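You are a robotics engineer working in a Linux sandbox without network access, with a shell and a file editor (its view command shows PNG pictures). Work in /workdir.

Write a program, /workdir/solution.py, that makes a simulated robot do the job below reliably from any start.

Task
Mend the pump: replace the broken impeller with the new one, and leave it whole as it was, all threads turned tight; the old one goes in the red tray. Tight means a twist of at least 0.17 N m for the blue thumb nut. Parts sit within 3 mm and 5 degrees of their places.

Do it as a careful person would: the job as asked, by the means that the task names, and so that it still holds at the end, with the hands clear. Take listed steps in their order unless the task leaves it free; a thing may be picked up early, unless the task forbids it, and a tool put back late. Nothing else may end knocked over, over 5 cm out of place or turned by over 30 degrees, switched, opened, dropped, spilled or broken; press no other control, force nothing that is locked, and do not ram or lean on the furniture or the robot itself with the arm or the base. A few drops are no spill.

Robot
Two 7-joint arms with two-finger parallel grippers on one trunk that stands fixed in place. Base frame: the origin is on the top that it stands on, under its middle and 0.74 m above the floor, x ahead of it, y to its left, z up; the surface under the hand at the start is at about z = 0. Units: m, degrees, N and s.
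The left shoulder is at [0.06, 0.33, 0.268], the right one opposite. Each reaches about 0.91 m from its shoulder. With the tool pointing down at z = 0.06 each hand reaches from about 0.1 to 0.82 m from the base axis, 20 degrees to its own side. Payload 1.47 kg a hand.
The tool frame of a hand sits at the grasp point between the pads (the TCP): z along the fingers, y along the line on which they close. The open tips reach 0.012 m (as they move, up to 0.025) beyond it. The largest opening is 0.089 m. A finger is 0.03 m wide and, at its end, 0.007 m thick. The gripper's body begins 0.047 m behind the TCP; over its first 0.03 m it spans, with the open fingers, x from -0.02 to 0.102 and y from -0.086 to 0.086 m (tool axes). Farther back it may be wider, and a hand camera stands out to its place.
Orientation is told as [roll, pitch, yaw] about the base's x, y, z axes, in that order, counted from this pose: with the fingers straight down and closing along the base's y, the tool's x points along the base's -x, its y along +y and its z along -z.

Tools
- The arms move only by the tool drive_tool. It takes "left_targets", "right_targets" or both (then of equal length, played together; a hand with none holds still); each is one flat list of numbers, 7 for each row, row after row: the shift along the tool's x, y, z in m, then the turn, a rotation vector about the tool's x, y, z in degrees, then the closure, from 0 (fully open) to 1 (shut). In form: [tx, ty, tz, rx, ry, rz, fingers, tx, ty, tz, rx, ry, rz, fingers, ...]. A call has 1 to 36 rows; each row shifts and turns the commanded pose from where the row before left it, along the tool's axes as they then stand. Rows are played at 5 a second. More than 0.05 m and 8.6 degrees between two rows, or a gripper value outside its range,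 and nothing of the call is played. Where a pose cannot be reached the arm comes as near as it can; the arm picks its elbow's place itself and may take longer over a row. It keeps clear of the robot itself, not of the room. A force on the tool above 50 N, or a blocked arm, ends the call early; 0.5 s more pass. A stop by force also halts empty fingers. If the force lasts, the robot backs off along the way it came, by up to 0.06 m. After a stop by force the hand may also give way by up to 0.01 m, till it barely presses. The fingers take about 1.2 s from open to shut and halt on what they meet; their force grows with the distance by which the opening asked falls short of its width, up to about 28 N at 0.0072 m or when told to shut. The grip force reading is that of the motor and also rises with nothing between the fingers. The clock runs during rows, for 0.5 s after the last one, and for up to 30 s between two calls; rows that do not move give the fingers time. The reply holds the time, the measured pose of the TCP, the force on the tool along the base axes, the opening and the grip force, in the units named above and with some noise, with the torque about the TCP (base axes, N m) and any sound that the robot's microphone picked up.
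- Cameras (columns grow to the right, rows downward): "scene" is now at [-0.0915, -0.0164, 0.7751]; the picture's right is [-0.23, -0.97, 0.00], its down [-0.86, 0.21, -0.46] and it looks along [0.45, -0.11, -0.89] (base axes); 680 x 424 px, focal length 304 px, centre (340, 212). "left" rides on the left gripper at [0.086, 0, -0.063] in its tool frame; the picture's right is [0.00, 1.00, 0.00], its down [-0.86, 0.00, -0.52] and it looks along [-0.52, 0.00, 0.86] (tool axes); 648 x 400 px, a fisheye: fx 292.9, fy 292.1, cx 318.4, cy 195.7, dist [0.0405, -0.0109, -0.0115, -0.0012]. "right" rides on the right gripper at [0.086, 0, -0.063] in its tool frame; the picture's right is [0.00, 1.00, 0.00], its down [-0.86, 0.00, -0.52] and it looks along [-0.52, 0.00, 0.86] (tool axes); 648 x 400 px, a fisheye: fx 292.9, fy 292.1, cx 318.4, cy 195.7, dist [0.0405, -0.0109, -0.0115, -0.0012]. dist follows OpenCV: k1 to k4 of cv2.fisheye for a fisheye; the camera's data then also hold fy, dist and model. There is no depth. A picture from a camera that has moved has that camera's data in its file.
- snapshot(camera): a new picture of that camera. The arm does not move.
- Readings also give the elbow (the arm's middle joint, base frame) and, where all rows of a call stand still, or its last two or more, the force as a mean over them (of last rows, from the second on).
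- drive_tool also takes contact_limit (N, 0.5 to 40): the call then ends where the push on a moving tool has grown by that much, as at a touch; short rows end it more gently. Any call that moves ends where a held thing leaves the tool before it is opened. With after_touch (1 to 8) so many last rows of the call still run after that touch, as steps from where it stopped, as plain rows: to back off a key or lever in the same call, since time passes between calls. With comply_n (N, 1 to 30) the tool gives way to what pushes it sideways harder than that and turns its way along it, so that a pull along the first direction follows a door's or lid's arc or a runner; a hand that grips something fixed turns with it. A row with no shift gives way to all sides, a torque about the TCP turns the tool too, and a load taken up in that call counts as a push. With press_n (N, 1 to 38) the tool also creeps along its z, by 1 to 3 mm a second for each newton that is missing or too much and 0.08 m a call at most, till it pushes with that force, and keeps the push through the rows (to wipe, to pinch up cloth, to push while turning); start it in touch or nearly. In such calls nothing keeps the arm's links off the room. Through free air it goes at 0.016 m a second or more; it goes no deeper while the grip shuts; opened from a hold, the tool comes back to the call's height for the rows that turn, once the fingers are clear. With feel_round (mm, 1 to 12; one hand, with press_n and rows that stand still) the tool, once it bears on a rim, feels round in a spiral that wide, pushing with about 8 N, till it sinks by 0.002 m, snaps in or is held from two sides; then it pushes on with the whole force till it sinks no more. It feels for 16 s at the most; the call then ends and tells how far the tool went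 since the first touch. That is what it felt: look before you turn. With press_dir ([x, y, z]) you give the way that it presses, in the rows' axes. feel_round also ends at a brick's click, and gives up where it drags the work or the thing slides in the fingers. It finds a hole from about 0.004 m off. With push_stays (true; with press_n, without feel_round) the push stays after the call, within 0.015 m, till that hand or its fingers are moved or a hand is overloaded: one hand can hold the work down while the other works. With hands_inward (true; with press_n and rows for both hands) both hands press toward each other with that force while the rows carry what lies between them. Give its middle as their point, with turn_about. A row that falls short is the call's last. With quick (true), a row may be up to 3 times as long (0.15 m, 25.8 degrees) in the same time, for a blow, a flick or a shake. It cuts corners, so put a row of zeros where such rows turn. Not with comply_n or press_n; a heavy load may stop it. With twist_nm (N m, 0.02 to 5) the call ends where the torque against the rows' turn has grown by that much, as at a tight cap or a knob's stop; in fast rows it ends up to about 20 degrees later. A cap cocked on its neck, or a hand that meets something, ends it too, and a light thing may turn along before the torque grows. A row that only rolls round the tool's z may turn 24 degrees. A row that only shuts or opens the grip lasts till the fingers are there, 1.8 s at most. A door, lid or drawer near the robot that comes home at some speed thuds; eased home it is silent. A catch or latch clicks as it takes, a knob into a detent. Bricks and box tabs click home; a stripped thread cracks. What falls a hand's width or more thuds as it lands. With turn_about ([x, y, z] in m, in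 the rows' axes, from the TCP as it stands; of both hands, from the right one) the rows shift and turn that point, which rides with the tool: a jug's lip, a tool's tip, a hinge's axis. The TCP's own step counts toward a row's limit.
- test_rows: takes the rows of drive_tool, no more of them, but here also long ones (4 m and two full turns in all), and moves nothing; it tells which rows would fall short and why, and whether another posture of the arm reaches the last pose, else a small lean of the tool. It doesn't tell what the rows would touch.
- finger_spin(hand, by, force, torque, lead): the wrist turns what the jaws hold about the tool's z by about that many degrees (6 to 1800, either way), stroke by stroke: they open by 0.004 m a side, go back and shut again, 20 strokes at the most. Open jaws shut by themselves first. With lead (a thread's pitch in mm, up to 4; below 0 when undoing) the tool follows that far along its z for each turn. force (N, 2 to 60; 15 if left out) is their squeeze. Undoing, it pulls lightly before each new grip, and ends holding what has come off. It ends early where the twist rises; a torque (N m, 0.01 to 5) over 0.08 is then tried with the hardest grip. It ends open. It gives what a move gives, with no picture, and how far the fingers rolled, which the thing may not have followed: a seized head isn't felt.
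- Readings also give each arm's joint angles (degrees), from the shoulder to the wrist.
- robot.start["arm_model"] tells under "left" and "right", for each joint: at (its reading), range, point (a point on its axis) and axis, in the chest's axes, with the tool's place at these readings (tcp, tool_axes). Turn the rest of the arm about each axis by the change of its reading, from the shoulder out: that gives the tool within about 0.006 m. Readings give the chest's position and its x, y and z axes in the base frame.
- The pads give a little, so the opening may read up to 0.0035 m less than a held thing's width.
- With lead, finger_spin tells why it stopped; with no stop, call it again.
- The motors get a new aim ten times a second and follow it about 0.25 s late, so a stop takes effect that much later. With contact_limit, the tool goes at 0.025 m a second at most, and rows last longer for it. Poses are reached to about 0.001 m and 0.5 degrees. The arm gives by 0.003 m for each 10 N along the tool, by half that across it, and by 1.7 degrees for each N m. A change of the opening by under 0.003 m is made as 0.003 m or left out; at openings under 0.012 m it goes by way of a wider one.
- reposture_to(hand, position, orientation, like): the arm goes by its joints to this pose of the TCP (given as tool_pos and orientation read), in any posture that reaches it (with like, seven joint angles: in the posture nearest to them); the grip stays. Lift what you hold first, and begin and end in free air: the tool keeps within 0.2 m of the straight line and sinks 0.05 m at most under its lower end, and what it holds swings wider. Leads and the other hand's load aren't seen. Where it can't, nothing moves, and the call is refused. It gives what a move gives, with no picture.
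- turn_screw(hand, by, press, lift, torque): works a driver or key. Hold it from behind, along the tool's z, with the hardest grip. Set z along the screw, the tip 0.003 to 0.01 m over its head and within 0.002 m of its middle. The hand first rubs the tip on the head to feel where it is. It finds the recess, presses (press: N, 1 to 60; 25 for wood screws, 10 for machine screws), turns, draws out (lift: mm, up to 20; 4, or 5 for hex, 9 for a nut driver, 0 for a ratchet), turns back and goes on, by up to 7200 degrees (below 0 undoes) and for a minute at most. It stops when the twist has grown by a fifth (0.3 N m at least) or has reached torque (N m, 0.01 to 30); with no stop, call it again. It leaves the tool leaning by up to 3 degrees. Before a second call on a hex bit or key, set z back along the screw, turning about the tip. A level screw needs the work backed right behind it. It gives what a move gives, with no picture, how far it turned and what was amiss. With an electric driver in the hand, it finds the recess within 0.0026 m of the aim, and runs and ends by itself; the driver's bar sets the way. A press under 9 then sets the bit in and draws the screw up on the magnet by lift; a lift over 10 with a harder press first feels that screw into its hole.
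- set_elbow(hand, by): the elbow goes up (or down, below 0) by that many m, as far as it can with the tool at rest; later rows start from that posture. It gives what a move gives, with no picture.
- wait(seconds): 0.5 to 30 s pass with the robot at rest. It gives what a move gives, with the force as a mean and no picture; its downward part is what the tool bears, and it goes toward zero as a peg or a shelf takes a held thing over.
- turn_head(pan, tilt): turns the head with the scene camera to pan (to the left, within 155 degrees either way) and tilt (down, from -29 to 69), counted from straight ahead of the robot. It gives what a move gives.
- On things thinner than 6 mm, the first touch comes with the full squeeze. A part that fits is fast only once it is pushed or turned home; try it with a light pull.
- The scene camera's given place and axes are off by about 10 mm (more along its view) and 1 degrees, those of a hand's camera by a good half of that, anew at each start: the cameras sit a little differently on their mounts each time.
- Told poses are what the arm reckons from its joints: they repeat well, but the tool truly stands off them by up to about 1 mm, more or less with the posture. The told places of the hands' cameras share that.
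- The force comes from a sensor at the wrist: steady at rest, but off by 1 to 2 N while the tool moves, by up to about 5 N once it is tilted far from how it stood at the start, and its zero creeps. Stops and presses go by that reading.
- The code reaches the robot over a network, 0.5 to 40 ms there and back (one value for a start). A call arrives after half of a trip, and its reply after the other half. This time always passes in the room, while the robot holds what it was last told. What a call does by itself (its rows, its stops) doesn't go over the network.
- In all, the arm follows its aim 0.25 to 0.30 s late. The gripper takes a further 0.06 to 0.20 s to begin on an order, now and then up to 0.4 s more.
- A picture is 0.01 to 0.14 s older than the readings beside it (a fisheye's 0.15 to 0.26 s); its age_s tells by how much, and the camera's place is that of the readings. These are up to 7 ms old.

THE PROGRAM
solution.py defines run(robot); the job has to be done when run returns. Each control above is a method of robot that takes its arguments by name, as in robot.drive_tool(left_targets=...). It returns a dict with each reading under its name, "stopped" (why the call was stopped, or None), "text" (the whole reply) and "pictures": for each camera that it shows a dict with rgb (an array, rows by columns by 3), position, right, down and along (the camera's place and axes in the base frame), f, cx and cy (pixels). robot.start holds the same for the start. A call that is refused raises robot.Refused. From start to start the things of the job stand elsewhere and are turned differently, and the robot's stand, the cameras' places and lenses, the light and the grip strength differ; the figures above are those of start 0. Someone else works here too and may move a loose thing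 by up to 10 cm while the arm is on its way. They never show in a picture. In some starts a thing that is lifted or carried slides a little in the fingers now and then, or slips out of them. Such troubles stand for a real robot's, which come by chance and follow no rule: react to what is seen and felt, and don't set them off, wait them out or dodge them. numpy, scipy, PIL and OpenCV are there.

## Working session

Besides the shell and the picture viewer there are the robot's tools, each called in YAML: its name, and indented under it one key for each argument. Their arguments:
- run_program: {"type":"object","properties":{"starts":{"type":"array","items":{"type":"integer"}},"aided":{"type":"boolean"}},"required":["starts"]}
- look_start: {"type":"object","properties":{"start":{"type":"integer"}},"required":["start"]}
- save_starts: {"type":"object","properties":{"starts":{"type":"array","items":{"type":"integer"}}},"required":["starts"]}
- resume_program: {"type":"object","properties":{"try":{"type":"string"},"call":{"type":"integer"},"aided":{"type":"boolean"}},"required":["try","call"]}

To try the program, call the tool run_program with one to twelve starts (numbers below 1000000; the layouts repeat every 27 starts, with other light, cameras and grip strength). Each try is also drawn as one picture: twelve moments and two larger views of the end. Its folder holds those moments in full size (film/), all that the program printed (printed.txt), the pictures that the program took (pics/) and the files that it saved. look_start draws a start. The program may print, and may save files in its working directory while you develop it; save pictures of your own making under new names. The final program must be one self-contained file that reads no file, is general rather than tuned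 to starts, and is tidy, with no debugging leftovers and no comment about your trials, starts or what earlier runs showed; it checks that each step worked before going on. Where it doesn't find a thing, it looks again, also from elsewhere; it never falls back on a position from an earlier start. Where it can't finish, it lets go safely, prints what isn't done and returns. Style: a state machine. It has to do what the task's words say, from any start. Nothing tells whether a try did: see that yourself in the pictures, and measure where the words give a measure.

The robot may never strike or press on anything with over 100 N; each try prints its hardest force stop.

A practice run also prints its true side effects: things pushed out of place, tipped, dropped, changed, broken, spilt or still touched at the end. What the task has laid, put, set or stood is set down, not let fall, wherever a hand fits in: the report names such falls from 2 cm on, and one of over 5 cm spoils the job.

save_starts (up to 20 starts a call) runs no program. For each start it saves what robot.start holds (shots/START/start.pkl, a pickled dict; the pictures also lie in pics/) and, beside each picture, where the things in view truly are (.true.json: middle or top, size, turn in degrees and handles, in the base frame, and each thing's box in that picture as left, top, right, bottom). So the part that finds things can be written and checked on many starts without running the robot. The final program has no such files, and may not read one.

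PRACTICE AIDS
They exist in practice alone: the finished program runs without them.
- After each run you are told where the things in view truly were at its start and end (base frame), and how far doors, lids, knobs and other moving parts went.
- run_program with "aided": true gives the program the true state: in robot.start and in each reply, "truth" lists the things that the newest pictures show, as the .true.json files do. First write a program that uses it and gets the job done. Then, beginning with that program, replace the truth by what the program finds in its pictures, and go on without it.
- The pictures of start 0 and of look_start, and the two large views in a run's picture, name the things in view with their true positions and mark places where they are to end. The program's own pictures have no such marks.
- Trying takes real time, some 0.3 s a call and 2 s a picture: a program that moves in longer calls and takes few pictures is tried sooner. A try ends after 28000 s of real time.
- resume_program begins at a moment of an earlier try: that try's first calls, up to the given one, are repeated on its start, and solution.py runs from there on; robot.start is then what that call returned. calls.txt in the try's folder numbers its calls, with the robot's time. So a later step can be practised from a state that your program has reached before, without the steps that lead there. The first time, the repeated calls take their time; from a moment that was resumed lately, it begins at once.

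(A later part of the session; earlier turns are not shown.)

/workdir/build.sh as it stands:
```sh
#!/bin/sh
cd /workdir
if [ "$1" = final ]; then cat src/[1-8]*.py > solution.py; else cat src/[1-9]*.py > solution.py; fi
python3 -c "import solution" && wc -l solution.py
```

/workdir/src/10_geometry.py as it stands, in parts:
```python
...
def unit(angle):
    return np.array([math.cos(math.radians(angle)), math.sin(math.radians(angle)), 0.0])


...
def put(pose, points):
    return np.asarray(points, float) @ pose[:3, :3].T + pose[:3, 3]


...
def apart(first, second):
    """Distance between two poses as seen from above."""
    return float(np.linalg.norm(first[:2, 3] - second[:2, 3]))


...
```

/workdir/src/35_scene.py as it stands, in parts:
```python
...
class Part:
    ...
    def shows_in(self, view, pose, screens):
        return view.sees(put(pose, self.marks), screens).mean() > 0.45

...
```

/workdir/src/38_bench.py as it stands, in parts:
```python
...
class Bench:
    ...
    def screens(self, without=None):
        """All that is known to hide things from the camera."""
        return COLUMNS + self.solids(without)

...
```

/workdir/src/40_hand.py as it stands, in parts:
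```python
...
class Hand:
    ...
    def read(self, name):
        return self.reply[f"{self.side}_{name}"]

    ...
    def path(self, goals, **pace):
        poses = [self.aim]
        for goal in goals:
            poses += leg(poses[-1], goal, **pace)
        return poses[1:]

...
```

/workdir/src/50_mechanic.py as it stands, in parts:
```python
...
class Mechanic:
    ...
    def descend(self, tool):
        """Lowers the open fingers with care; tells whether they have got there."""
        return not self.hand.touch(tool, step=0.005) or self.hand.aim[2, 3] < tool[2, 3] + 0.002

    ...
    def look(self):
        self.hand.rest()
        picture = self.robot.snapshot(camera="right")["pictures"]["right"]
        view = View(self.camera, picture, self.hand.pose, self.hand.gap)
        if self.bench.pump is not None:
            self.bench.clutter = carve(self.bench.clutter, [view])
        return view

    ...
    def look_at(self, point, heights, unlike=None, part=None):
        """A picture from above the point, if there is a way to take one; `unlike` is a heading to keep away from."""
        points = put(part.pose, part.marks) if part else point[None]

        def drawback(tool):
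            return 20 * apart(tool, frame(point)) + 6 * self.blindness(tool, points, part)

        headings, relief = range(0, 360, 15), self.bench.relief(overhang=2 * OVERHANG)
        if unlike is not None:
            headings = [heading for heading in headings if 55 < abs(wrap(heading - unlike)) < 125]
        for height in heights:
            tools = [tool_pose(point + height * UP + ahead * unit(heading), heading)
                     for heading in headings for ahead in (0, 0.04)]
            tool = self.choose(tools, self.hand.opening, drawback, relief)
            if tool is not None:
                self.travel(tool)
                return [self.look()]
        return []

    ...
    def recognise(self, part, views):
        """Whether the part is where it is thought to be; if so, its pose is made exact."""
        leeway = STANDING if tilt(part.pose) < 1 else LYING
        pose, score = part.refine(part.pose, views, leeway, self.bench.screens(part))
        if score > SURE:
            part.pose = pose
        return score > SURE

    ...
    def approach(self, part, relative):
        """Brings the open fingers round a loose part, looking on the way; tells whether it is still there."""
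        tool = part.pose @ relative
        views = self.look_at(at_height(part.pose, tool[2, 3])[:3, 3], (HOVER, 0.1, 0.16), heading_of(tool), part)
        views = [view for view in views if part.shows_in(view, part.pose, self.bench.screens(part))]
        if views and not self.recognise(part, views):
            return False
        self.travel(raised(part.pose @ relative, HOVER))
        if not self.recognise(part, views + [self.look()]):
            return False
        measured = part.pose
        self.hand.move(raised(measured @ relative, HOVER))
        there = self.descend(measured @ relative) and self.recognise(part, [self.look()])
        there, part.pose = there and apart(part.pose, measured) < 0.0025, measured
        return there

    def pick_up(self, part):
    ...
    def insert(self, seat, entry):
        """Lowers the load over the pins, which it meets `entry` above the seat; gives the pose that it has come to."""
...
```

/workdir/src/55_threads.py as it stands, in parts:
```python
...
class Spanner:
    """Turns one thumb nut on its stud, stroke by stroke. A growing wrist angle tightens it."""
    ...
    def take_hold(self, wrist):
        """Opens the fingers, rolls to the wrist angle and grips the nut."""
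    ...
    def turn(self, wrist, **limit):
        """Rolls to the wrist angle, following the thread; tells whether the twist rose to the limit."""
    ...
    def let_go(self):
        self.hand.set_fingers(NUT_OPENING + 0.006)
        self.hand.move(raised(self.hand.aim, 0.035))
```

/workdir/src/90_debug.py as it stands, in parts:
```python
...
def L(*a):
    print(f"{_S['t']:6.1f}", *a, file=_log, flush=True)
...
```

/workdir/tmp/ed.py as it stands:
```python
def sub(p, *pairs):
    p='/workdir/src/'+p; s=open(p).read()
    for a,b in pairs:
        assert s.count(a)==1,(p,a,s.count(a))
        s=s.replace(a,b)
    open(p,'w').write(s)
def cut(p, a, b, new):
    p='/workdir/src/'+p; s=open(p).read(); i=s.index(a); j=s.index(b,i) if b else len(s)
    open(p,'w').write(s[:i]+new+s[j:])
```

View /workdir/tmp/o.png

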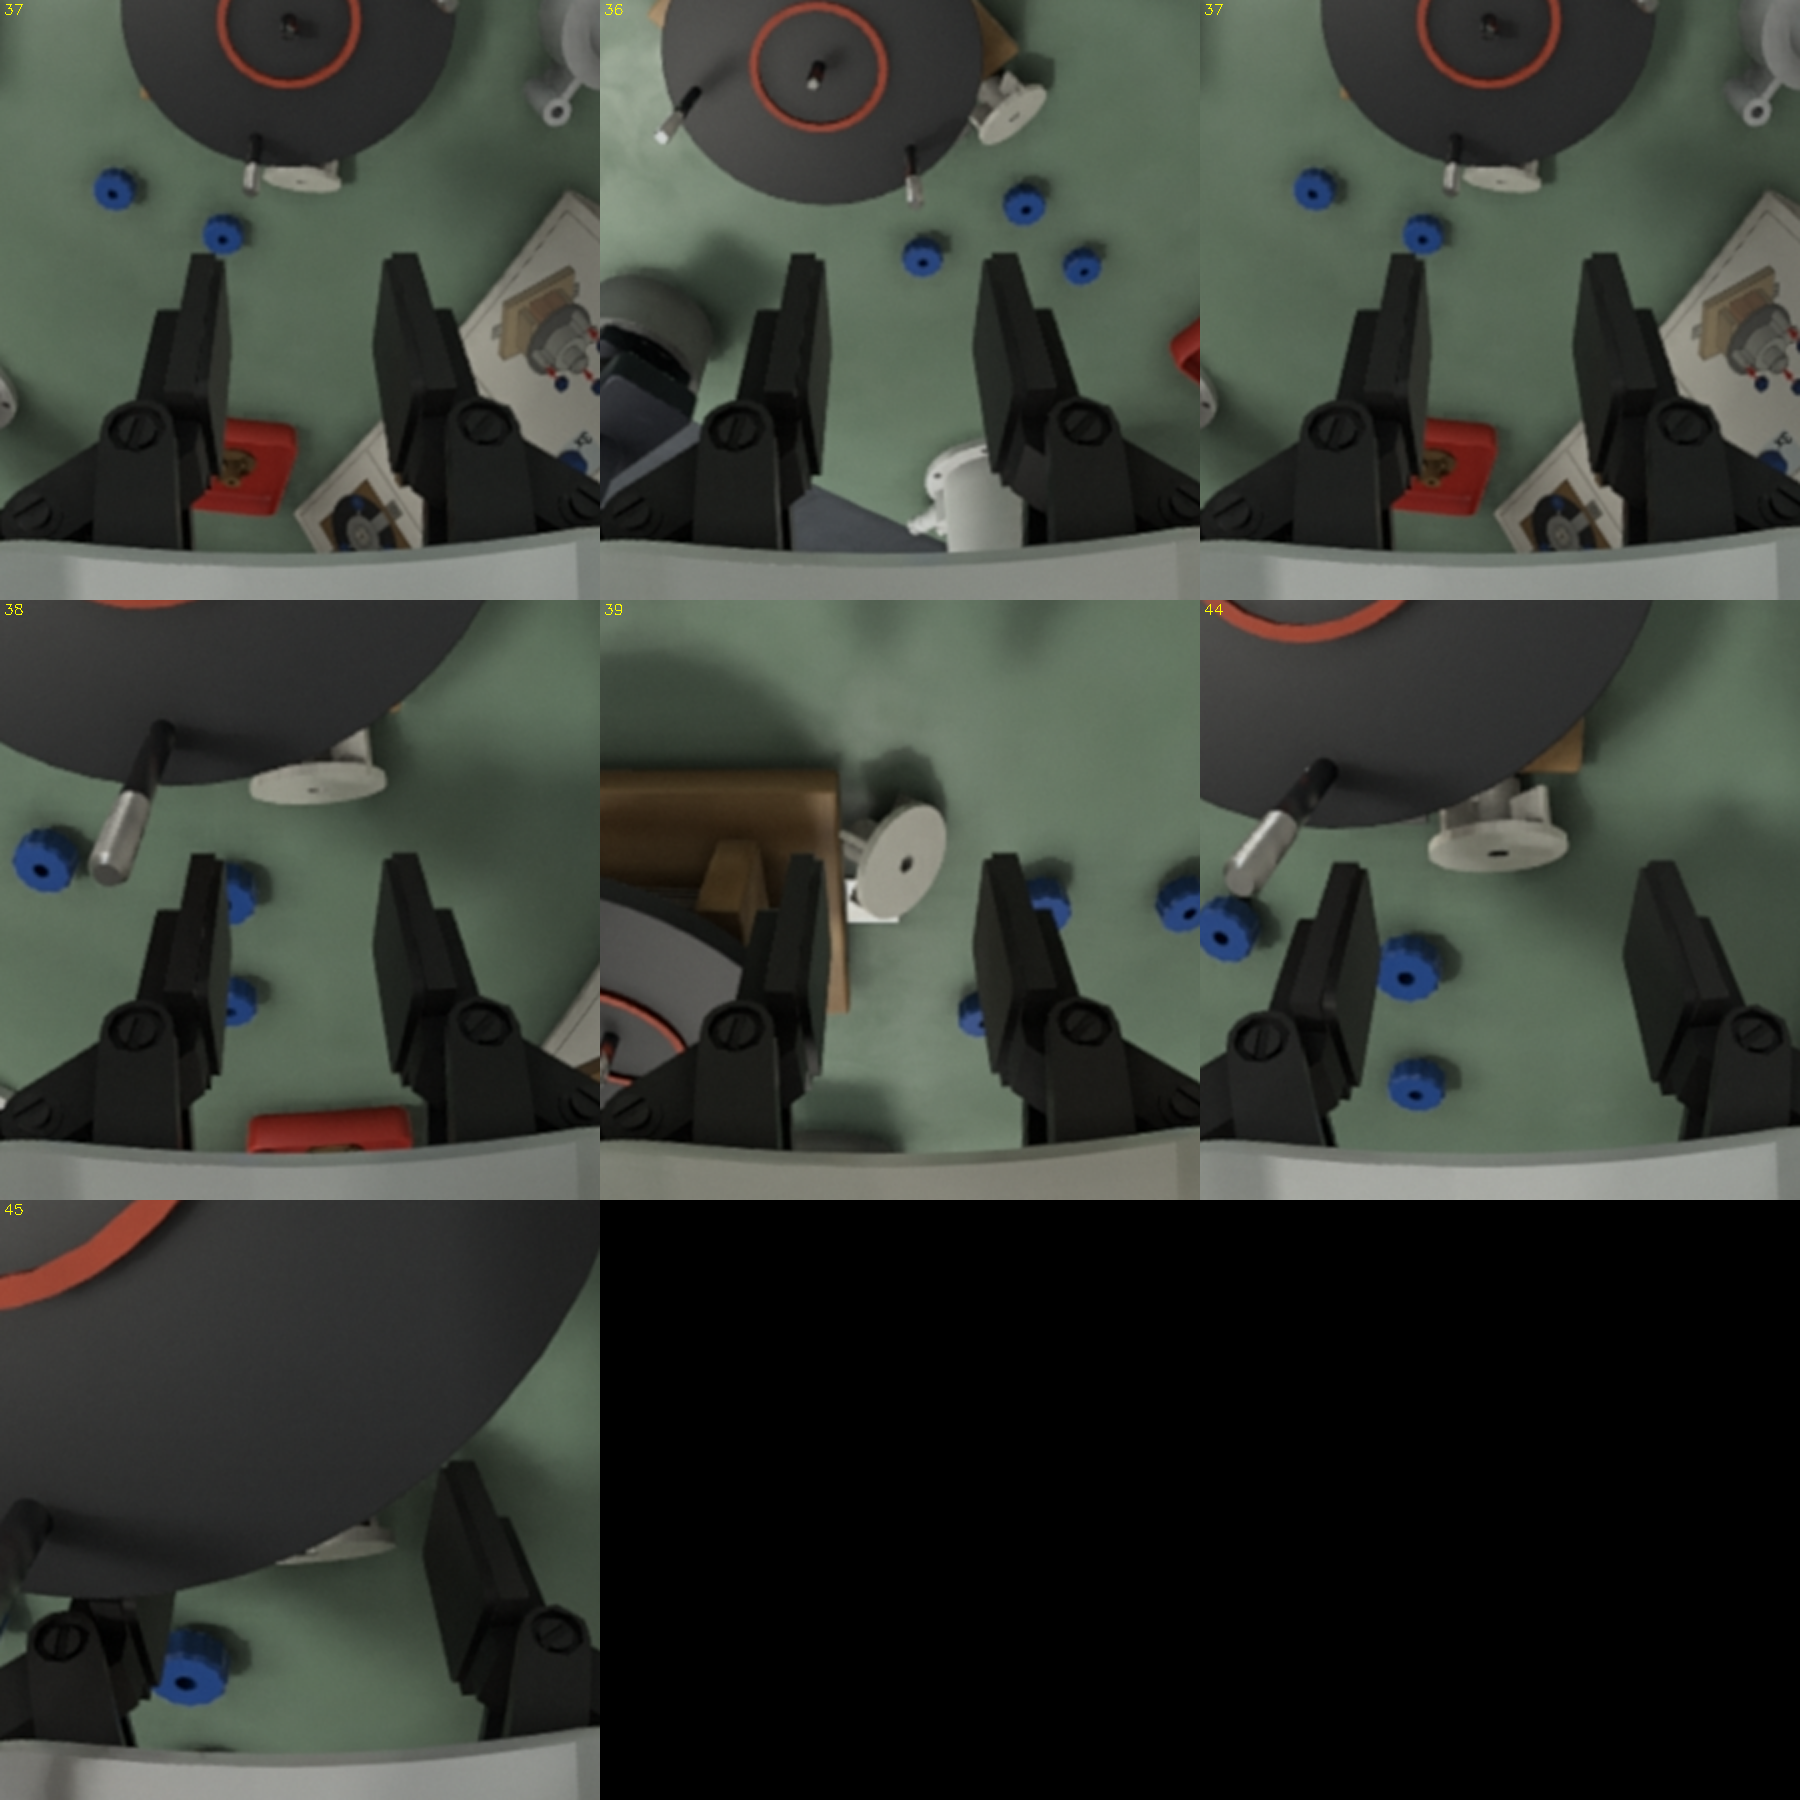

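```bash
cd /workdir; python3 - <<'EOF'
import sys; sys.path.insert(0,'tmp')
from ed import *
sub('50_mechanic.py',
("""        points = put(part.pose, part.marks) if part else point[None]
""","""        points = put(part.pose, part.marks) if part else point + [0.02 * unit(angle) for angle in range(0, 360, 45)]
"""),
("""        there = self.descend(measured @ relative) and self.recognise(part, [self.look()])
        there, part.pose = there and apart(part.pose, measured) < 0.0025, measured
        return there
""","""        if not self.descend(measured @ relative):
            return False
        view = self.look()
        hidden = not part.shows_in(view, measured, self.bench.screens(part))
        there = hidden or (self.recognise(part, [view]) and apart(part.pose, measured) < 0.0025)
        part.pose = measured
        return there
"""))
EOF
grep -h -o "heard: [a-z ,]*" runs/03[1-5]*/log.txt | sort | uniq -c; grep -h "hardest press" runs/035*/log.txt | head -3; grep "next_state" runs/035_start154/log.txt | tail -3; grep "next_state" runs/035_start160/log.txt | tail -2
cat > src/95_exp.py <<'EOF'


def _experiment(job, state):
    m, b, h = job.mechanic, job.bench, job.hand
    def yaw(nut):
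        m.look(); t = _S['truth']; t = t['things'] if isinstance(t, dict) else t
        c = [o for o in t if o['name'] == 'blue thumb nut']
        return min(c, key=lambda o: np.linalg.norm(np.array(o['centre'][:2]) - nut.seat[:2, 3]))['yaw'] if c else None
    for nut, sign in zip(b.nuts, (1, -1, -1)):
        s = Spanner(m, nut); s.take_hold(0); out = []
        for k in range(1, 16):
            s.turn(sign * 2 * k); tz = h.read('ft_torque')[2] - s.idle_torque
            out.append(f"{sign * 2 * k}:{tz:.2f}/{yaw(nut)}")
            if abs(tz) > 0.33: break
        L('RETAIN', ' '.join(out)); s.let_go()
EOF
./build.sh; echo 035_start154 035_start160 > resume.txt
```

```text
     17 heard: thud
      1 heard: thud 
 771.7 next_state -> TIGHTEN call 428
 781.9 next_state -> INSPECT call 438
 799.5 next_state -> FINISH call 451
 828.0 next_state -> INSPECT call 444
 844.0 next_state -> FINISH call 456
1745 solution.py
```

resume_program:
  try: "035_start154"
  call: 451
  aided: true

```text
start 154: the program ran to its end; ended at 904 s after 151 calls; force stops 0; side effects: none; picture: runs/036_start154/film.png
truly, at the start (base frame, m): new impeller middle [0.201, -0.352, 0.012], turned -32.0 degrees; pump housing middle [0.147, -0.062, 0.103], turned -45.0 degrees; blue thumb nut middle [0.186, -0.101, 0.113], turned -45.0 degrees; blue thumb nut middle [0.158, -0.011, 0.113], turned -45.0 degrees; blue thumb nut middle [0.096, -0.073, 0.113], turned -45.0 degrees; broken impeller middle [0.148, -0.064, 0.086], turned -45.0 degrees; red tray inside top [0.367, -0.46, 0.004], turned -29.0 degrees; pump leaflet middle [0.506, -0.056, 0.133], turned -62.0 degrees; red tray middle [0.367, -0.46, 0.013], turned -29.0 degrees
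truly, at the end (base frame, m): new impeller middle [0.149, -0.064, 0.086], turned 45.0 degrees; pump housing middle [0.147, -0.061, 0.103], turned -45.0 degrees; blue thumb nut middle [0.186, -0.101, 0.113], turned -36.0 degrees; blue thumb nut middle [0.158, -0.011, 0.113], turned 22.0 degrees; blue thumb nut middle [0.096, -0.073, 0.113], turned 8.0 degrees; broken impeller middle [0.369, -0.46, 0.016], turned 179.0 degrees; red tray inside top [0.367, -0.46, 0.004], turned -29.0 degrees; pump leaflet middle [0.506, -0.056, 0.133], turned -62.0 degrees
resumed FINISH 0.02
end 904.0
```

```bash
cd /workdir; grep RETAIN runs/036_start154/log.txt; grep -B12 "tighten twist" runs/035_start154/log.txt | grep -E "drive|tighten" | awk '{ if ($2=="tighten") print; else for(i=1;i<=NF;i++) if ($i=="Tz") printf "%s ", $(i+1)}'; grep -l "thud" runs/035*/log.txt
```

```text
 829.6 RETAIN 2:0.18/-35.0 4:0.26/-35.0 6:0.19/-35.0 8:0.21/-35.0 10:0.19/-35.0 12:0.18/-35.0 14:0.14/-35.0 16:0.11/-35.0 18:0.09/-35.0 20:0.20/-35.0 22:0.25/-36.0 24:0.28/-36.0 26:0.36/-36.0
 866.0 RETAIN -2:-0.20/-7.0 -4:-0.17/-4.0 -6:-0.11/-2.0 -8:0.03/0.0 -10:-0.04/2.0 -12:-0.06/4.0 -14:0.01/6.0 -16:0.02/8.0 -18:-0.03/11.0 -20:0.01/12.0 -22:0.03/15.0 -24:-0.02/16.0 -26:-0.02/19.0 -28:-0.02/21.0 -30:-0.02/22.0
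 902.0 RETAIN -2:-0.18/-11.0 -4:-0.17/-10.0 -6:-0.07/-10.0 -8:-0.04/-10.0 -10:-0.14/-10.0 -12:-0.15/-10.0 -14:-0.14/-8.0 -16:-0.14/-6.0 -18:-0.15/-4.0 -20:0.04/-2.0 -22:0.06/0.0 -24:0.04/2.0 -26:-0.04/4.0 -28:-0.05/6.0 -30:-0.03/8.0
0.01 0.01 0.01 0.01 0.01 -0.04 0.14 0.22 0.2 0.3  760.8 tighten twist 0.29
0.01 0.0 0.01 0.01 0.01 0.0 0.27  769.8 tighten twist 0.26
0.01 0.01 0.01 0.01 0.01 0.08 0.14 0.18 0.28  780.0 tighten twist 0.27
```

```bash
cd /workdir; grep "next_state" runs/035_start154/log.txt | head -3; sed -i 's/for k in range(1, 16)/for k in range(1, 25)/; s/sign \* 2 \* k/sign * 1.5 * k/g; s/if abs(tz) > 0.33: break/if abs(tz) > 0.4 or (sign < 0 and k > 12): break/' src/95_exp.py; ./build.sh
```

```text
   7.2 next_state -> SURVEY call 4
  44.5 next_state -> REMOVE_NUT call 44
 146.1 next_state -> REMOVE_NUT call 82
1745 solution.py
```

resume_program:
  try: "035_start154"
  call: 44
  aided: true

```text
start 154: the program ran to its end; ended at 166 s after 172 calls; force stops 0; side effects: none; picture: runs/037_start154/film.png
truly, at the start (base frame, m): new impeller middle [0.201, -0.352, 0.012], turned -32.0 degrees; pump housing middle [0.147, -0.062, 0.103], turned -45.0 degrees; blue thumb nut middle [0.186, -0.101, 0.113], turned -45.0 degrees; blue thumb nut middle [0.158, -0.011, 0.113], turned -45.0 degrees; blue thumb nut middle [0.096, -0.073, 0.113], turned -45.0 degrees; broken impeller middle [0.148, -0.064, 0.086], turned -45.0 degrees; red tray inside top [0.367, -0.46, 0.004], turned -29.0 degrees; pump leaflet middle [0.506, -0.056, 0.133], turned -62.0 degrees; red tray middle [0.367, -0.46, 0.013], turned -29.0 degrees
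truly, at the end (base frame, m): new impeller middle [0.201, -0.352, 0.012], turned -32.0 degrees; pump housing middle [0.147, -0.062, 0.103], turned -45.0 degrees; blue thumb nut middle [0.186, -0.101, 0.113], turned -55.0 degrees; blue thumb nut middle [0.158, -0.011, 0.113], turned -26.0 degrees; blue thumb nut middle [0.096, -0.073, 0.113], turned -33.0 degrees; broken impeller middle [0.148, -0.064, 0.086], turned -45.0 degrees; red tray inside top [0.367, -0.46, 0.004], turned -29.0 degrees; pump leaflet middle [0.506, -0.056, 0.133], turned -62.0 degrees
resumed REMOVE_NUT 0.02
end 165.7
```

```bash
cd /workdir; grep RETAIN runs/037_start154/log.txt | head -120; ls src; cat build.sh
```

```text
  98.7 RETAIN 1.5:0.12/-45.0 3.0:0.22/-46.0 4.5:0.25/-47.0 6.0:0.27/-48.0 7.5:0.24/-49.0 9.0:0.32/-50.0 10.5:0.34/-51.0 12.0:0.35/-52.0 13.5:0.36/-53.0 15.0:0.19/-53.0 16.5:0.28/-53.0 18.0:0.20/-53.0 19.5:0.27/-54.0 21.0:0.17/-54.0 22.5:0.22/-54.0 24.0:0.17/-54.0 25.5:0.26/-54.0 27.0:0.16/-54.0 28.5:0.14/-54.0 30.0:0.22/-54.0 31.5:0.18/-55.0 33.0:0.17/-55.0 34.5:0.13/-55.0 36.0:0.03/-55.0
 131.7 RETAIN -1.5:-0.18/-44.0 -3.0:-0.17/-42.0 -4.5:-0.04/-41.0 -6.0:-0.14/-39.0 -7.5:-0.11/-38.0 -9.0:0.01/-36.0 -10.5:-0.08/-35.0 -12.0:-0.07/-33.0 -13.5:-0.04/-32.0 -15.0:0.06/-31.0 -16.5:-0.03/-29.0 -18.0:-0.03/-27.0 -19.5:-0.04/-26.0
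 163.7 RETAIN -1.5:-0.09/-45.0 -3.0:-0.10/-45.0 -4.5:-0.07/-44.0 -6.0:-0.12/-44.0 -7.5:-0.17/-43.0 -9.0:-0.06/-42.0 -10.5:-0.07/-41.0 -12.0:-0.14/-40.0 -13.5:-0.13/-38.0 -15.0:0.02/-37.0 -16.5:0.05/-36.0 -18.0:-0.02/-34.0 -19.5:-0.05/-33.0
10_geometry.py
20_shapes.py
30_vision.py
35_scene.py
38_bench.py
40_hand.py
50_mechanic.py
55_threads.py
60_job.py
90_debug.py
95_exp.py
#!/bin/sh
cd /workdir
if [ "$1" = final ]; then cat src/[1-8]*.py > solution.py; else cat src/[1-9]*.py > solution.py; fi
python3 -c "import solution" && wc -l solution.py
```

```bash
cd /workdir; cat src/55_threads.py; cat src/95_exp.py
```

```text
# ---------------------------------------------------------------- the threads

SWEEPS = [(-144, 144), (-144, 96), (-96, 144), (-96, 96), (-144, 48), (-48, 144), (-48, 48)]  # of the wrist angle
NUT_OPENING = 0.034
SNUG, TIGHT, FIRM = 0.1, 0.17, 0.26  # N m: where a nut bears, what the task asks, and what is aimed at


class Spanner:
    """Turns one thumb nut on its stud, stroke by stroke. A growing wrist angle tightens it."""

    def __init__(self, mechanic, nut):
        self.mechanic, self.hand, self.nut = mechanic, mechanic.hand, nut
        self.low, self.high = next((sweep for sweep in SWEEPS if self.has_room(*sweep)), (0, 0))
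        if self.low == self.high:
            raise Trouble("there is no room to turn the nut")
        self.strokes = range(math.ceil(2 * 360 * THREAD / PITCH / (self.high - self.low)))
        self.idle_force, self.idle_torque = 0.0, 0.0  # what the wrist reads with open fingers

    @property
    def height(self):
        return self.nut.pose[2, 3] - self.nut.seat[2, 3]

    def tool(self, wrist, height):
        """The grip on the nut at some height above its seat, with the finger tips well clear of the housing."""
        tips = max(height + KNURL.centre - DEPTH, 0.0035)
        return upright_tool(put(self.nut.seat, (tips + finger_reach(KNURL.width)) * UP), wrist)

    def has_room(self, low, high):
        tools, relief = [self.tool(wrist, 0) for wrist in range(low, high + 1, 24)], self.mechanic.bench.relief()
        return (all(relief.rise_needed(put(tool, surface(WRIST, 0.02)), 0.01) < 0 for tool in tools)
                and self.hand.reaches(raised(tools[0], 0.05), *tools[::2], tools[-1]))

    def take_hold(self, wrist):
        """Opens the fingers, rolls to the wrist angle and grips the nut."""
        start, end = self.tool(wrist_angle(self.hand.aim), self.height), self.tool(wrist, self.height)
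        if apart(self.hand.aim, start) > 0.003 or self.hand.aim[2, 3] > start[2, 3] + 0.012:
            self.hand.set_fingers(NUT_OPENING + 0.006)
            self.mechanic.travel(raised(end, 0.03))
            if not self.mechanic.descend(end):
                raise Trouble("something is in the way of the nut")
        else:
            self.hand.play([self.hand.aim] + leg(self.hand.aim, start) + leg(start, end, turn=24), NUT_OPENING)
        self.idle_force, self.idle_torque = self.hand.read("force")[2], self.hand.read("ft_torque")[2]
        self.mechanic.grasp(self.nut, KNURL)

    def turn(self, wrist, **limit):
        """Rolls to the wrist angle, following the thread; tells whether the twist rose to the limit."""
        start, before = self.hand.aim, wrist_angle(self.hand.aim)
        end = raised(start @ spin(wrist - before), PITCH * (before - wrist) / 360)
        stopped = self.hand.play(leg(start, end, turn=24), **limit)
        sunk = PITCH * (wrist_angle(self.hand.aim) - before) / 360
        self.nut.pose = raised(self.nut.seat, np.clip(self.height - sunk, 0, THREAD))
        return stopped

    def unscrew(self):
        """Ends holding the nut, once a light pull shows that it has left the thread."""
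        for _ in self.strokes:
            self.take_hold(self.high)
            self.turn(self.low)
            if self.height > THREAD - PITCH / 2 and self.comes_away():
                self.mechanic.take(self.nut, KNURL)
                return self.mechanic.lift()
        raise Trouble("the nut does not come off its thread")

    def comes_away(self):
        hold = inverse(self.hand.pose) @ self.nut.pose
        self.hand.play([raised(self.hand.aim, 0.003)] * 3)
        free = self.hand.read("force")[2] - self.idle_force > -2.5
        if free:
            self.nut.pose = self.hand.pose @ hold
        return free

    def run_down(self):
        """Turns the nut until it meets resistance; tells whether that is where it should bear on the housing."""
        for _ in self.strokes:
            self.take_hold(self.low)
            if self.turn(self.high, twist_nm=SNUG):
                return self.height < 0.0015
        return False

    def tighten(self):
        """Turns on by small steps and gives the greatest twist that the nut has withstood."""
        self.take_hold(self.low)
        greatest = 0.0
        for wrist in range(self.low + 5, self.high, 5):
            self.turn(wrist)
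            greatest = max(greatest, self.hand.read("ft_torque")[2] - self.idle_torque)
            if greatest >= FIRM:
                break
        return greatest

    def let_go(self):
        self.hand.set_fingers(NUT_OPENING + 0.006)
        self.hand.move(raised(self.hand.aim, 0.035))


def _experiment(job, state):
    m, b, h = job.mechanic, job.bench, job.hand
    def yaw(nut):
        m.look(); t = _S['truth']; t = t['things'] if isinstance(t, dict) else t
        c = [o for o in t if o['name'] == 'blue thumb nut']
        return min(c, key=lambda o: np.linalg.norm(np.array(o['centre'][:2]) - nut.seat[:2, 3]))['yaw'] if c else None
    for nut, sign in zip(b.nuts, (1, -1, -1)):
        s = Spanner(m, nut); s.take_hold(0); out = []
        for k in range(1, 25):
            s.turn(sign * 1.5 * k); tz = h.read('ft_torque')[2] - s.idle_torque
            out.append(f"{sign * 1.5 * k}:{tz:.2f}/{yaw(nut)}")
            if abs(tz) > 0.4 or (sign < 0 and k > 12): break
        L('RETAIN', ' '.join(out)); s.let_go()
```

```bash
cd /workdir; mv src/95_exp.py tmp/95_exp_retain.py; wc -l src/*; cat src/10_geometry.py src/20_shapes.py
```

```text
  185 src/10_geometry.py
   59 src/20_shapes.py
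  201 src/30_vision.py
  180 src/35_scene.py
  131 src/38_bench.py
  182 src/40_hand.py
  391 src/50_mechanic.py
   96 src/55_threads.py
  206 src/60_job.py
   99 src/90_debug.py
 1730 total
import collections
import contextlib
import copy
import enum
import functools
import itertools
import math

import cv2
import numpy as np
from scipy import ndimage
from scipy.spatial.transform import Rotation

# ---------------------------------------------------------------- geometry

UP = np.array([0.0, 0.0, 1.0])
FINGERS_DOWN = np.diag([1.0, -1.0, -1.0])
POSTS = SHOULDER, MAST, LEFT_SHOULDER = np.array([(0.06, -0.33, 0), (0, 0, 0), (0.06, 0.33, 0)])


def wrap(angle, period=360.0):
    return (angle + period / 2) % period - period / 2


def unit(angle):
    return np.array([math.cos(math.radians(angle)), math.sin(math.radians(angle)), 0.0])


def bearing(vector):
    return math.degrees(math.atan2(vector[1], vector[0]))


def rotation(vector):
    return Rotation.from_rotvec(np.array(vector, float), degrees=True).as_matrix()


def rotation_vector(matrix):
    return Rotation.from_matrix(matrix[:3, :3]).as_rotvec(degrees=True)


def frame(origin=(0, 0, 0), axes=None):
    pose = np.eye(4)
    pose[:3, 3] = origin
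    if axes is not None:
        pose[:3, :3] = axes
    return pose


def spin(angle):
    return frame(axes=rotation([0, 0, angle]))


def inverse(pose):
    return np.linalg.inv(pose)


def put(pose, points):
    return np.asarray(points, float) @ pose[:3, :3].T + pose[:3, 3]


def raised(pose, by):
    return frame(by * UP) @ pose


def at_height(pose, z):
    return raised(pose, z - pose[2, 3])


def apart(first, second):
    """Distance between two poses as seen from above."""
    return float(np.linalg.norm(first[:2, 3] - second[:2, 3]))


def tilt(pose):
    return math.degrees(math.acos(np.clip(pose[2, 2], -1, 1)))


def tool_pose(point, heading, lean=(0, 0, 0)):
    """Fingers down and the camera toward `heading`, then leant by a rotation vector."""
    return frame(point, rotation(lean) @ rotation([0, 0, heading]) @ FINGERS_DOWN)


def pitched_tool(point, heading, pitch):
    """Leant about the line on which the fingers close; a positive pitch lowers the camera."""
    return tool_pose(point, heading, pitch * unit(heading + 90))


def lean_of(tool):
    axis = np.cross(-UP, tool[:3, 2])
    return axis / max(np.linalg.norm(axis), 1e-9) * (180 - tilt(tool))


def heading_of(tool):
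    return bearing(rotation(-lean_of(tool)) @ tool[:3, 0])


class Solid:
    """A box, or a tube about its own z."""

    def __init__(self, pose, half, is_round=False, bore=0.0):
        self.pose, self.half = pose, np.array(half, float)
        self.is_round, self.bore = is_round, bore

    def local(self, points):
        return (points - self.pose[:3, 3]) @ self.pose[:3, :3]

    def depth(self, eye, rays):
        """How far along each ray from the eye the solid is met; infinite where it is missed."""
        start, rays = self.local(eye), rays @ self.pose[:3, :3] + 1e-12
        half = np.maximum(self.half - 0.0003, 1e-5)
        ends = np.stack([(-half - start) / rays, (half - start) / rays])
        enter, leave = ends.min(axis=0).max(axis=1), ends.max(axis=0).min(axis=1)
        if self.is_round:
            a, b = np.sum(rays[:, :2] ** 2, axis=1), rays[:, :2] @ start[:2]
            root = np.sqrt(np.maximum(b * b - a * (start[:2] @ start[:2] - half[0] ** 2), 0))
            enter, leave = np.maximum(enter, (-b - root) / a), np.minimum(leave, (-b + root) / a)
        return np.where(np.maximum(enter, 0) < leave, enter, np.inf)

    def surface(self, step):
        """Points all over the outside."""
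        spans = [np.linspace(-1, 1, math.ceil(2 * half / step) + 1) for half in self.half]
        points = np.stack(np.meshgrid(*spans), axis=-1).reshape(-1, 3)
        points = points[np.abs(points).max(axis=1) == 1]
        if self.is_round:
            points[:, :2] /= np.maximum(np.linalg.norm(points[:, :2], axis=1, keepdims=True), 1)
        return put(self.pose, points * self.half)

    def edges(self, eye, step):
        """Points on the rims and outlines, with the direction of the edge at each."""
        points, tangents = [], []

        def line(middle, axis):
            count = max(1, round(2 * self.half[axis] / step))
            along = np.eye(3)[axis]
            points.append(middle + np.outer((2 * np.arange(count) + 1) / count - 1, along * self.half[axis]))
            tangents.append(np.tile(along, (count, 1)))

        if self.is_round:
            for radius in filter(None, (self.half[0], self.bore)):
                angles = np.linspace(0, 2 * np.pi, max(12, round(2 * np.pi * radius / step)), endpoint=False)
                ring = np.stack([np.cos(angles), np.sin(angles), 0 * angles], axis=1)
                for end in (-1, 1):
                    points.append(ring * radius + end * self.half[2] * UP)
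                    tangents.append(np.cross(UP, ring))
            seen_from = self.local(eye)
            reach = np.hypot(*seen_from[:2])
            if reach > self.half[0]:
                aside = math.degrees(math.acos(self.half[0] / reach))
                for side in (-1, 1):
                    line(self.half[0] * unit(bearing(seen_from) + side * aside), 2)
        else:
            for axis in range(3):
                for signs in ((-1, -1), (-1, 1), (1, -1), (1, 1)):
                    line(self.half * np.insert(signs, axis, 0), axis)
        return put(self.pose, np.vstack(points)), np.vstack(tangents) @ self.pose[:3, :3].T


def box(x, y, z, pose=np.eye(4)):
    spans = np.array([x, y, z], float)
    return Solid(pose @ frame(spans.mean(axis=1)), np.ptp(spans, axis=1) / 2)


def tube(radius, z, bore=0.0, pose=np.eye(4)):
    return Solid(pose @ frame(np.mean(z) * UP), (radius, radius, np.ptp(z) / 2), True, bore)


def placed(solids, pose):
    return [Solid(pose @ solid.pose, solid.half, solid.is_round, solid.bore) for solid in solids]


def nearest(solids, eye, rays):
    """How far along each ray the first of the solids is met."""
    depth = np.full(len(rays), np.inf)
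    if solids and len(rays):
        middles = np.array([solid.pose[:3, 3] for solid in solids]) - eye
        along = np.maximum(middles @ (rays / np.linalg.norm(rays, axis=1, keepdims=True)).T, 0).max(axis=1)
        for solid, passing in zip(solids, np.sum(middles ** 2, axis=1) - along ** 2):
            if passing < solid.half @ solid.half:
                depth = np.minimum(depth, solid.depth(eye, rays))
    return depth


def surface(solids, step=0.005):
    return np.vstack([solid.surface(step) for solid in solids])


# ---------------------------------------------------------------- the shapes of things
# Every part has its origin in the middle of its underside. The pump's is on its axis, in
# the top of the plate, with x toward the stud that lies opposite the outlet.

BOARD_HEIGHT, PLATE_HEIGHT = 0.012, 0.074
BOSS_TOP, STUD_TOP, SHAFT_TOP = 0.0314, 0.0436, 0.020
THREAD, PITCH = 0.0064, 0.001
TRAY_FLOOR = 0.004

STUDS = [spin(angle) @ frame((0.053, 0, 0)) for angle in (0, 125, -125)]
PLATE = [tube(0.0658, (-0.003, 0))]
PINS = [tube(0.003, (0, STUD_TOP), pose=stud) for stud in STUDS] + [tube(0.003, (0, SHAFT_TOP))]
STAND = [box((-0.075, 0.075), (-0.06, 0.06), (-0.074, -0.062)), box((-0.1, 0.1), (-0.012, 0.012), (-0.074, -0.068)),
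         box((-0.04, 0.04), (-0.04, 0.04), (-0.062, -0.003)),
         *(tube(0.005, (-0.068, -0.062), pose=frame((x, 0, 0))) for x in (-0.088, 0.088))]

MAST_FOOT = [box((-0.12, 0.072), (-0.03, 0.03), (0, 0.1))]
COLUMNS = [tube(0.045, (0, 0.27), pose=frame(post)) for post in (SHOULDER, LEFT_SHOULDER)]

OUTLET = frame((0, 0, 0.0151), rotation([0, -90, 0]))
HOUSING = [tube(0.0325, (0, 0.0315)), tube(0.0168, (0.0315, 0.0584), bore=0.0132),
           tube(0.0106, (0.026, 0.066), 0.0078, OUTLET), tube(0.0118, (0.06, 0.063), pose=OUTLET),
           *(tube(0.008, (0, BOSS_TOP), 0.00345, stud) for stud in STUDS),
           *(box((-0.024, -0.006), (-0.0023, 0.0023), (0, 0.0291), stud) for stud in STUDS)]
KNOB = [tube(0.01215, (0.0053, 0.0142)), tube(0.0032, (0.0149, 0.015))]
COLLAR = [tube(0.007, (0, 0.0045), bore=0.003)]
ROTOR = [tube(0.0211, (0.001, 0.003)), tube(0.0081, (0.003, 0.023), bore=0.0032)]
VANES = [box((0.007, 0.0211), (-0.0012, 0.0012), (0.003, 0.0148), spin(angle)) for angle in (0, 90, 180, 270)]
TRAY = [box((-0.063, 0.063), (-0.048, 0.048), (0, TRAY_FLOOR)),
        *(box((-0.0635, 0.0635), (side * 0.0475, side * 0.049), (0, 0.025)) for side in (-1, 1)),
        *(box((side * 0.062, side * 0.0635), (-0.049, 0.049), (0, 0.025)) for side in (-1, 1))]


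def finger_reach(gap):
    """How far the finger tips stand out beyond the TCP."""
    return float(np.interp(gap, (0, 0.018, 0.036, 0.053, 0.071, 0.089),
                           (0.0248, 0.0259, 0.0254, 0.0229, 0.0192, 0.0128)))


def fingers(gap):
    """The fingers and their links, in the tool's frame."""
    tip, solids = finger_reach(gap), [box((-0.025, 0.025), (-0.06, 0.06), (-0.08, -0.045))]
    for side in (-1, 1):
        pad = side * gap / 2
        solids += [box((-0.015, 0.015), (pad, pad + side * 0.008), (tip - 0.045, tip)),
                   box((-0.015, 0.015), (pad + side * 0.004, pad + side * 0.014), (tip - 0.06, tip - 0.02)),
                   box((-0.018, 0.018), (pad + side * 0.005, pad + side * 0.045), (-0.06, tip - 0.042))]
    return solids


WRIST = [box((0.02, 0.105), (-0.022, 0.022), (-0.10, -0.052)), tube(0.047, (-0.17, -0.08)), tube(0.075, (-0.28, -0.17))]
# The underside and the end of the forearm, from the wrist joint.
FOREARM = surface([box((-0.05, 0.33), (-0.05, 0.05), (-0.055, -0.054)), box((-0.051, -0.05), (-0.05, 0.05), (-0.05, 0.05))], 0.015)


@functools.cache
def hand_points(opening):
    return surface(fingers(opening) + WRIST, 0.01)
```

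```bash
cd /workdir; cat src/30_vision.py
```

```text
# ---------------------------------------------------------------- pictures

def chroma(rgb):
    """Greenness and warmth, which hardly change with the brightness."""
    red, green, blue = np.moveaxis(np.log(rgb + 6), -1, 0)
    return np.stack([green - (red + blue) / 2, (red - blue) / 2], axis=-1)


class Camera:
    """What all pictures of the hand camera share: its lens, its mounting and the table's colour."""

    def __init__(self, picture, tool):
        axes = np.array([picture[key] for key in ("right", "down", "along")]).T
        self.mount = inverse(tool) @ frame(picture["position"], Rotation.from_matrix(axes).as_matrix())
        self.focal = np.array([picture["f"], picture["fy"]])
        self.centre = np.array([picture["cx"], picture["cy"]])
        self.lens = [*picture["dist"][::-1], 1.0]
        self.table = np.zeros(2)

    def learn_table(self, views):
        """Colours are told apart by how they differ from the table's, which cancels the light's cast."""
        points = np.mgrid[0.05:0.4:0.01, -0.45:0.2:0.01, 0:1].reshape(3, -1).T
        tones = np.vstack([view.sample(view.chroma, points[view.sees(points)]) for view in views])
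        self.table = np.median(tones[tones[:, 0] > np.percentile(tones[:, 0], 30)], axis=0)


class View:
    """A picture of the hand camera and the pose of the tool that it was taken from."""

    def __init__(self, camera, picture, tool, gap):
        self.camera, self.tool, self.fingers = camera, tool, placed(fingers(gap), tool)
        self.rgb = cv2.GaussianBlur(np.asarray(picture["rgb"], np.float32), (0, 0), 0.7)
        self.chroma = chroma(cv2.GaussianBlur(self.rgb, (0, 0), 0.9))
        self.masks = {}

    @property
    def pose(self):
        return self.tool @ self.camera.mount

    @property
    def eye(self):
        return self.pose[:3, 3]

    def project(self, points):
        q = put(inverse(self.pose), points)
        aside = np.linalg.norm(q[..., :2], axis=-1, keepdims=True) + 1e-12
        angle = np.minimum(np.arctan2(aside, q[..., 2:]), 1.4)
        bent = angle * np.polyval(self.camera.lens, angle ** 2)
        return self.camera.centre + self.camera.focal * q[..., :2] / aside * bent

    def rays(self, pixels):
        flat = (np.asarray(pixels, float) - self.camera.centre) / self.camera.focal
        angle = bent = np.linalg.norm(flat, axis=-1, keepdims=True) + 1e-12
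        for _ in range(5):
            angle = bent / np.polyval(self.camera.lens, angle ** 2)
        return np.concatenate([flat / bent * np.sin(angle), np.cos(angle)], axis=-1) @ self.pose[:3, :3].T

    def on_level(self, pixels, z):
        rays = self.rays(pixels)
        return self.eye + rays * (z - self.eye[2]) / np.minimum(rays[..., 2:], -0.05)

    def pixel_size(self, point):
        return float(np.linalg.norm(point - self.eye) / self.camera.focal[0])

    def inside(self, pixels):
        in_frame = np.all((pixels > 3) & (pixels < np.array(self.rgb.shape[1::-1]) - 4), axis=-1)
        return in_frame & (np.linalg.norm((pixels - self.camera.centre) / self.camera.focal, axis=-1) < 1.06)

    def sees(self, points, screens=()):
        hidden = nearest([*screens, *self.fingers], self.eye, points - self.eye) < 1
        return self.inside(self.project(points)) & ~hidden

    def sample(self, image, points):
        pixels = self.project(points)
        columns, rows = (np.round(pixels) * self.inside(pixels)[..., None]).astype(int).T
        return image[rows, columns]

    def mask(self, colour):
        if not self.masks:
            green, warm = np.moveaxis(self.chroma - self.camera.table, -1, 0)
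            light = self.rgb.mean(axis=2)
            table = (green > -0.045) & (green < 0.07) & (np.abs(warm) < 0.07) & (light > 45)
            usual = np.median(light[table]) if table.any() else 120
            grey = (green < -0.055) & (green > -0.2) & (np.abs(warm) < 0.11)
            tests = {"table": table, "blue": (warm < -0.12) & (green < -0.05), "red": (green < -0.27) & (warm > 0.12),
                     "brown": (green > -0.22) & (warm > 0.15), "pale": grey & (light > 0.4 * usual),
                     "bright": ndimage.binary_closing(grey & (light > 0.88 * usual), iterations=5)}
            lit = self.inside(np.indices(light.shape[::-1]).T)
            for name, test in tests.items():
                self.masks[name] = cv2.morphologyEx((test & lit).astype(np.uint8), cv2.MORPH_OPEN, np.ones((3, 3))) > 0
        return self.masks[colour]

    def is_bare(self, spot, radius, screens):
        """Whether the table shows all round the spot, as far as that can be seen."""
        points = np.array([spot + share * radius * unit(angle) for share in (0.3, 0.6, 1) for angle in range(0, 360, 15)])
        return np.sum(~self.sample(self.mask("table"), points[self.sees(points, screens)])) < 0.25 * len(points)

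    def blobs(self, colour, ignore=None):
        """The patches of a colour, as arrays of pixels; `ignore` tells which pixels to leave out."""
        mask = self.mask(colour).copy()
        if ignore and mask.any():
            mask[mask] = ~ignore(self, np.argwhere(mask)[:, ::-1])
            mask = ndimage.binary_opening(mask, np.ones((4, 4)))
        labels, _ = ndimage.label(mask)
        patches = [np.argwhere(labels[window] == label)[:, ::-1] + (window[1].start, window[0].start)
                   for label, window in enumerate(ndimage.find_objects(labels), 1)]
        return [patch for patch in patches if len(patch) >= 20]

    def overlap(self, solids, colour, trim=(), screens=()):
        """How well the solids' outline and the patch of their colour cover each other (0 to 1)."""
        outline = self.project(surface(solids, 0.02))
        low, high = outline.min(axis=0), outline.max(axis=0)
        spans = np.linspace(low - 0.2 * (high - low), high + 0.2 * (high - low), 32).T
        pixels = np.stack(np.meshgrid(*spans), axis=-1).reshape(-1, 2)
        pixels = pixels[self.inside(pixels)]
        own, trimmed, other = (nearest(group, self.eye, self.rays(pixels))
                               for group in (solids, trim, [*screens, *self.fingers]))
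        open_to_view = np.isinf(other) | (own < other)
        expected = (own < trimmed) & open_to_view
        coloured = self.mask(colour)[tuple(np.round(pixels).astype(int).T[::-1])] & open_to_view
        return np.sum(expected & coloured) / max(np.sum(expected | coloured), 120)

    def slopes(self, points):
        """Pixels moved per metre along each axis."""
        return (self.project(points[:, None] + 1e-5 * np.eye(3)) - self.project(points)[:, None]) / 1e-5

    def match_edges(self, solids, screens, span):
        """Looks across each visible edge of the solids for one in the picture, up to `span` pixels away.

        Gives the points on the edges, how a move of each shows across its edge, the offsets
        found in pixels, and how clear each edge is (0 to 1).
        """
        step = 3 * self.pixel_size(solids[0].pose[:3, 3])
        points, tangents = map(np.vstack, zip(*(solid.edges(self.eye, step) for solid in solids)))
        seen = self.sees(points, [*solids, *screens])
        points, tangents = points[seen], tangents[seen]
        if len(points) == 0:
            return points, points, np.zeros(0), np.zeros(0)
        slopes = self.slopes(points)
        along = np.einsum("nk,nki->ni", tangents, slopes)
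        along /= np.linalg.norm(along, axis=1, keepdims=True) + 1e-9
        across = along[:, ::-1] * (1, -1)
        offsets = np.arange(-span - 1, span + 1.1, 0.5)
        grid = self.project(points)[:, None] + offsets[:, None] * across[:, None]
        profile = sum(cv2.remap(self.rgb, (grid + side * along[:, None]).astype(np.float32), None, cv2.INTER_CUBIC)
                      for side in (-1.2, 0, 1.2)) / 3
        rise = np.linalg.norm(profile[:, 2:] - profile[:, :-2], axis=2)
        before, middle, after, offsets = rise[:, :-2], rise[:, 1:-1], rise[:, 2:], offsets[2:-2]
        merit = np.sqrt(middle) * (middle >= before) * (middle > after) * np.exp(-(offsets / span) ** 2)
        best = np.arange(len(points)), merit.argmax(axis=1)
        bend = np.minimum(before[best] - 2 * middle[best] + after[best], -1e-6)
        found = offsets[best[1]] + 0.25 * np.clip((before[best] - after[best]) / bend, -1, 1)
        clear = (merit[best] > 0) * np.clip((middle[best] - 2) / 6, 0, 1)
        return points, np.einsum("nki,ni->nk", slopes, across), found, clear

    def match_knobs(self, solids, screens, span):
        """The same for the middles of knobs and of the blue patches nearest to them."""
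        points = np.array([solid.pose[:3, 3] for solid in solids])
        middles = np.array([patch.mean(axis=0) for patch in self.blobs("blue")] + [(-999, -999)])
        offsets = middles - self.project(points)[:, None]
        offsets = offsets[np.arange(len(points)), np.linalg.norm(offsets, axis=2).argmin(axis=1)]
        clear = self.sees(points, screens) * (np.linalg.norm(offsets, axis=1) < span) * span ** 2 / 8
        return points.repeat(2, 0), self.slopes(points).swapaxes(1, 2).reshape(-1, 3), offsets.ravel(), clear.repeat(2)


def twist(values):
    return frame(values[:3], rotation(values[3:]))


def twist_slopes(about, points, slopes):
    """Pixels per metre of shift and per degree of turn in the frame `about`."""
    slopes = slopes @ about[:3, :3]
    return np.hstack([slopes, np.radians(np.cross(put(inverse(about), points), slopes))])


def fit(shape, pose, views, leeway, about=None, screens=(), spans=(6, 4, 3, 2, 2),
        mount_leeway=(0,) * 6, match=View.match_edges):
    """Moves a shape until it lies on what the pictures show.

    `leeway` is how far it may be expected to shift and turn in the frame `about` (its own by
    default); with `mount_leeway` the camera's mounting is corrected along with it.
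    Gives the pose and the share of the shape's edges that were found.
    """
    about = pose if about is None else about
    scale, camera = np.array([*leeway, *mount_leeway], float), views[0].camera
    moved, hits = np.zeros(12), []
    for span in spans:
        normal, pull, hits = np.eye(12), -moved, []
        for view in views:
            points, slopes, offsets, clear = match(view, placed(shape, pose), screens, span)
            rows = np.hstack([twist_slopes(about, points, slopes), -twist_slopes(view.pose, points, slopes)]) * scale
            weights = clear / (1 + (offsets / (0.3 * span)) ** 2) / (0.5 * span) ** 2
            normal, pull = normal + rows.T @ (rows * weights[:, None]), pull + rows.T @ (weights * offsets)
            hits.extend(clear * (np.abs(offsets) < 1))
        step = np.linalg.solve(normal, pull)
        moved += step
        pose = about @ twist((step * scale)[:6]) @ inverse(about) @ pose
        camera.mount = camera.mount @ twist((step * scale)[6:])
    return pose, sum(hits) / max(len(hits), 20)
```

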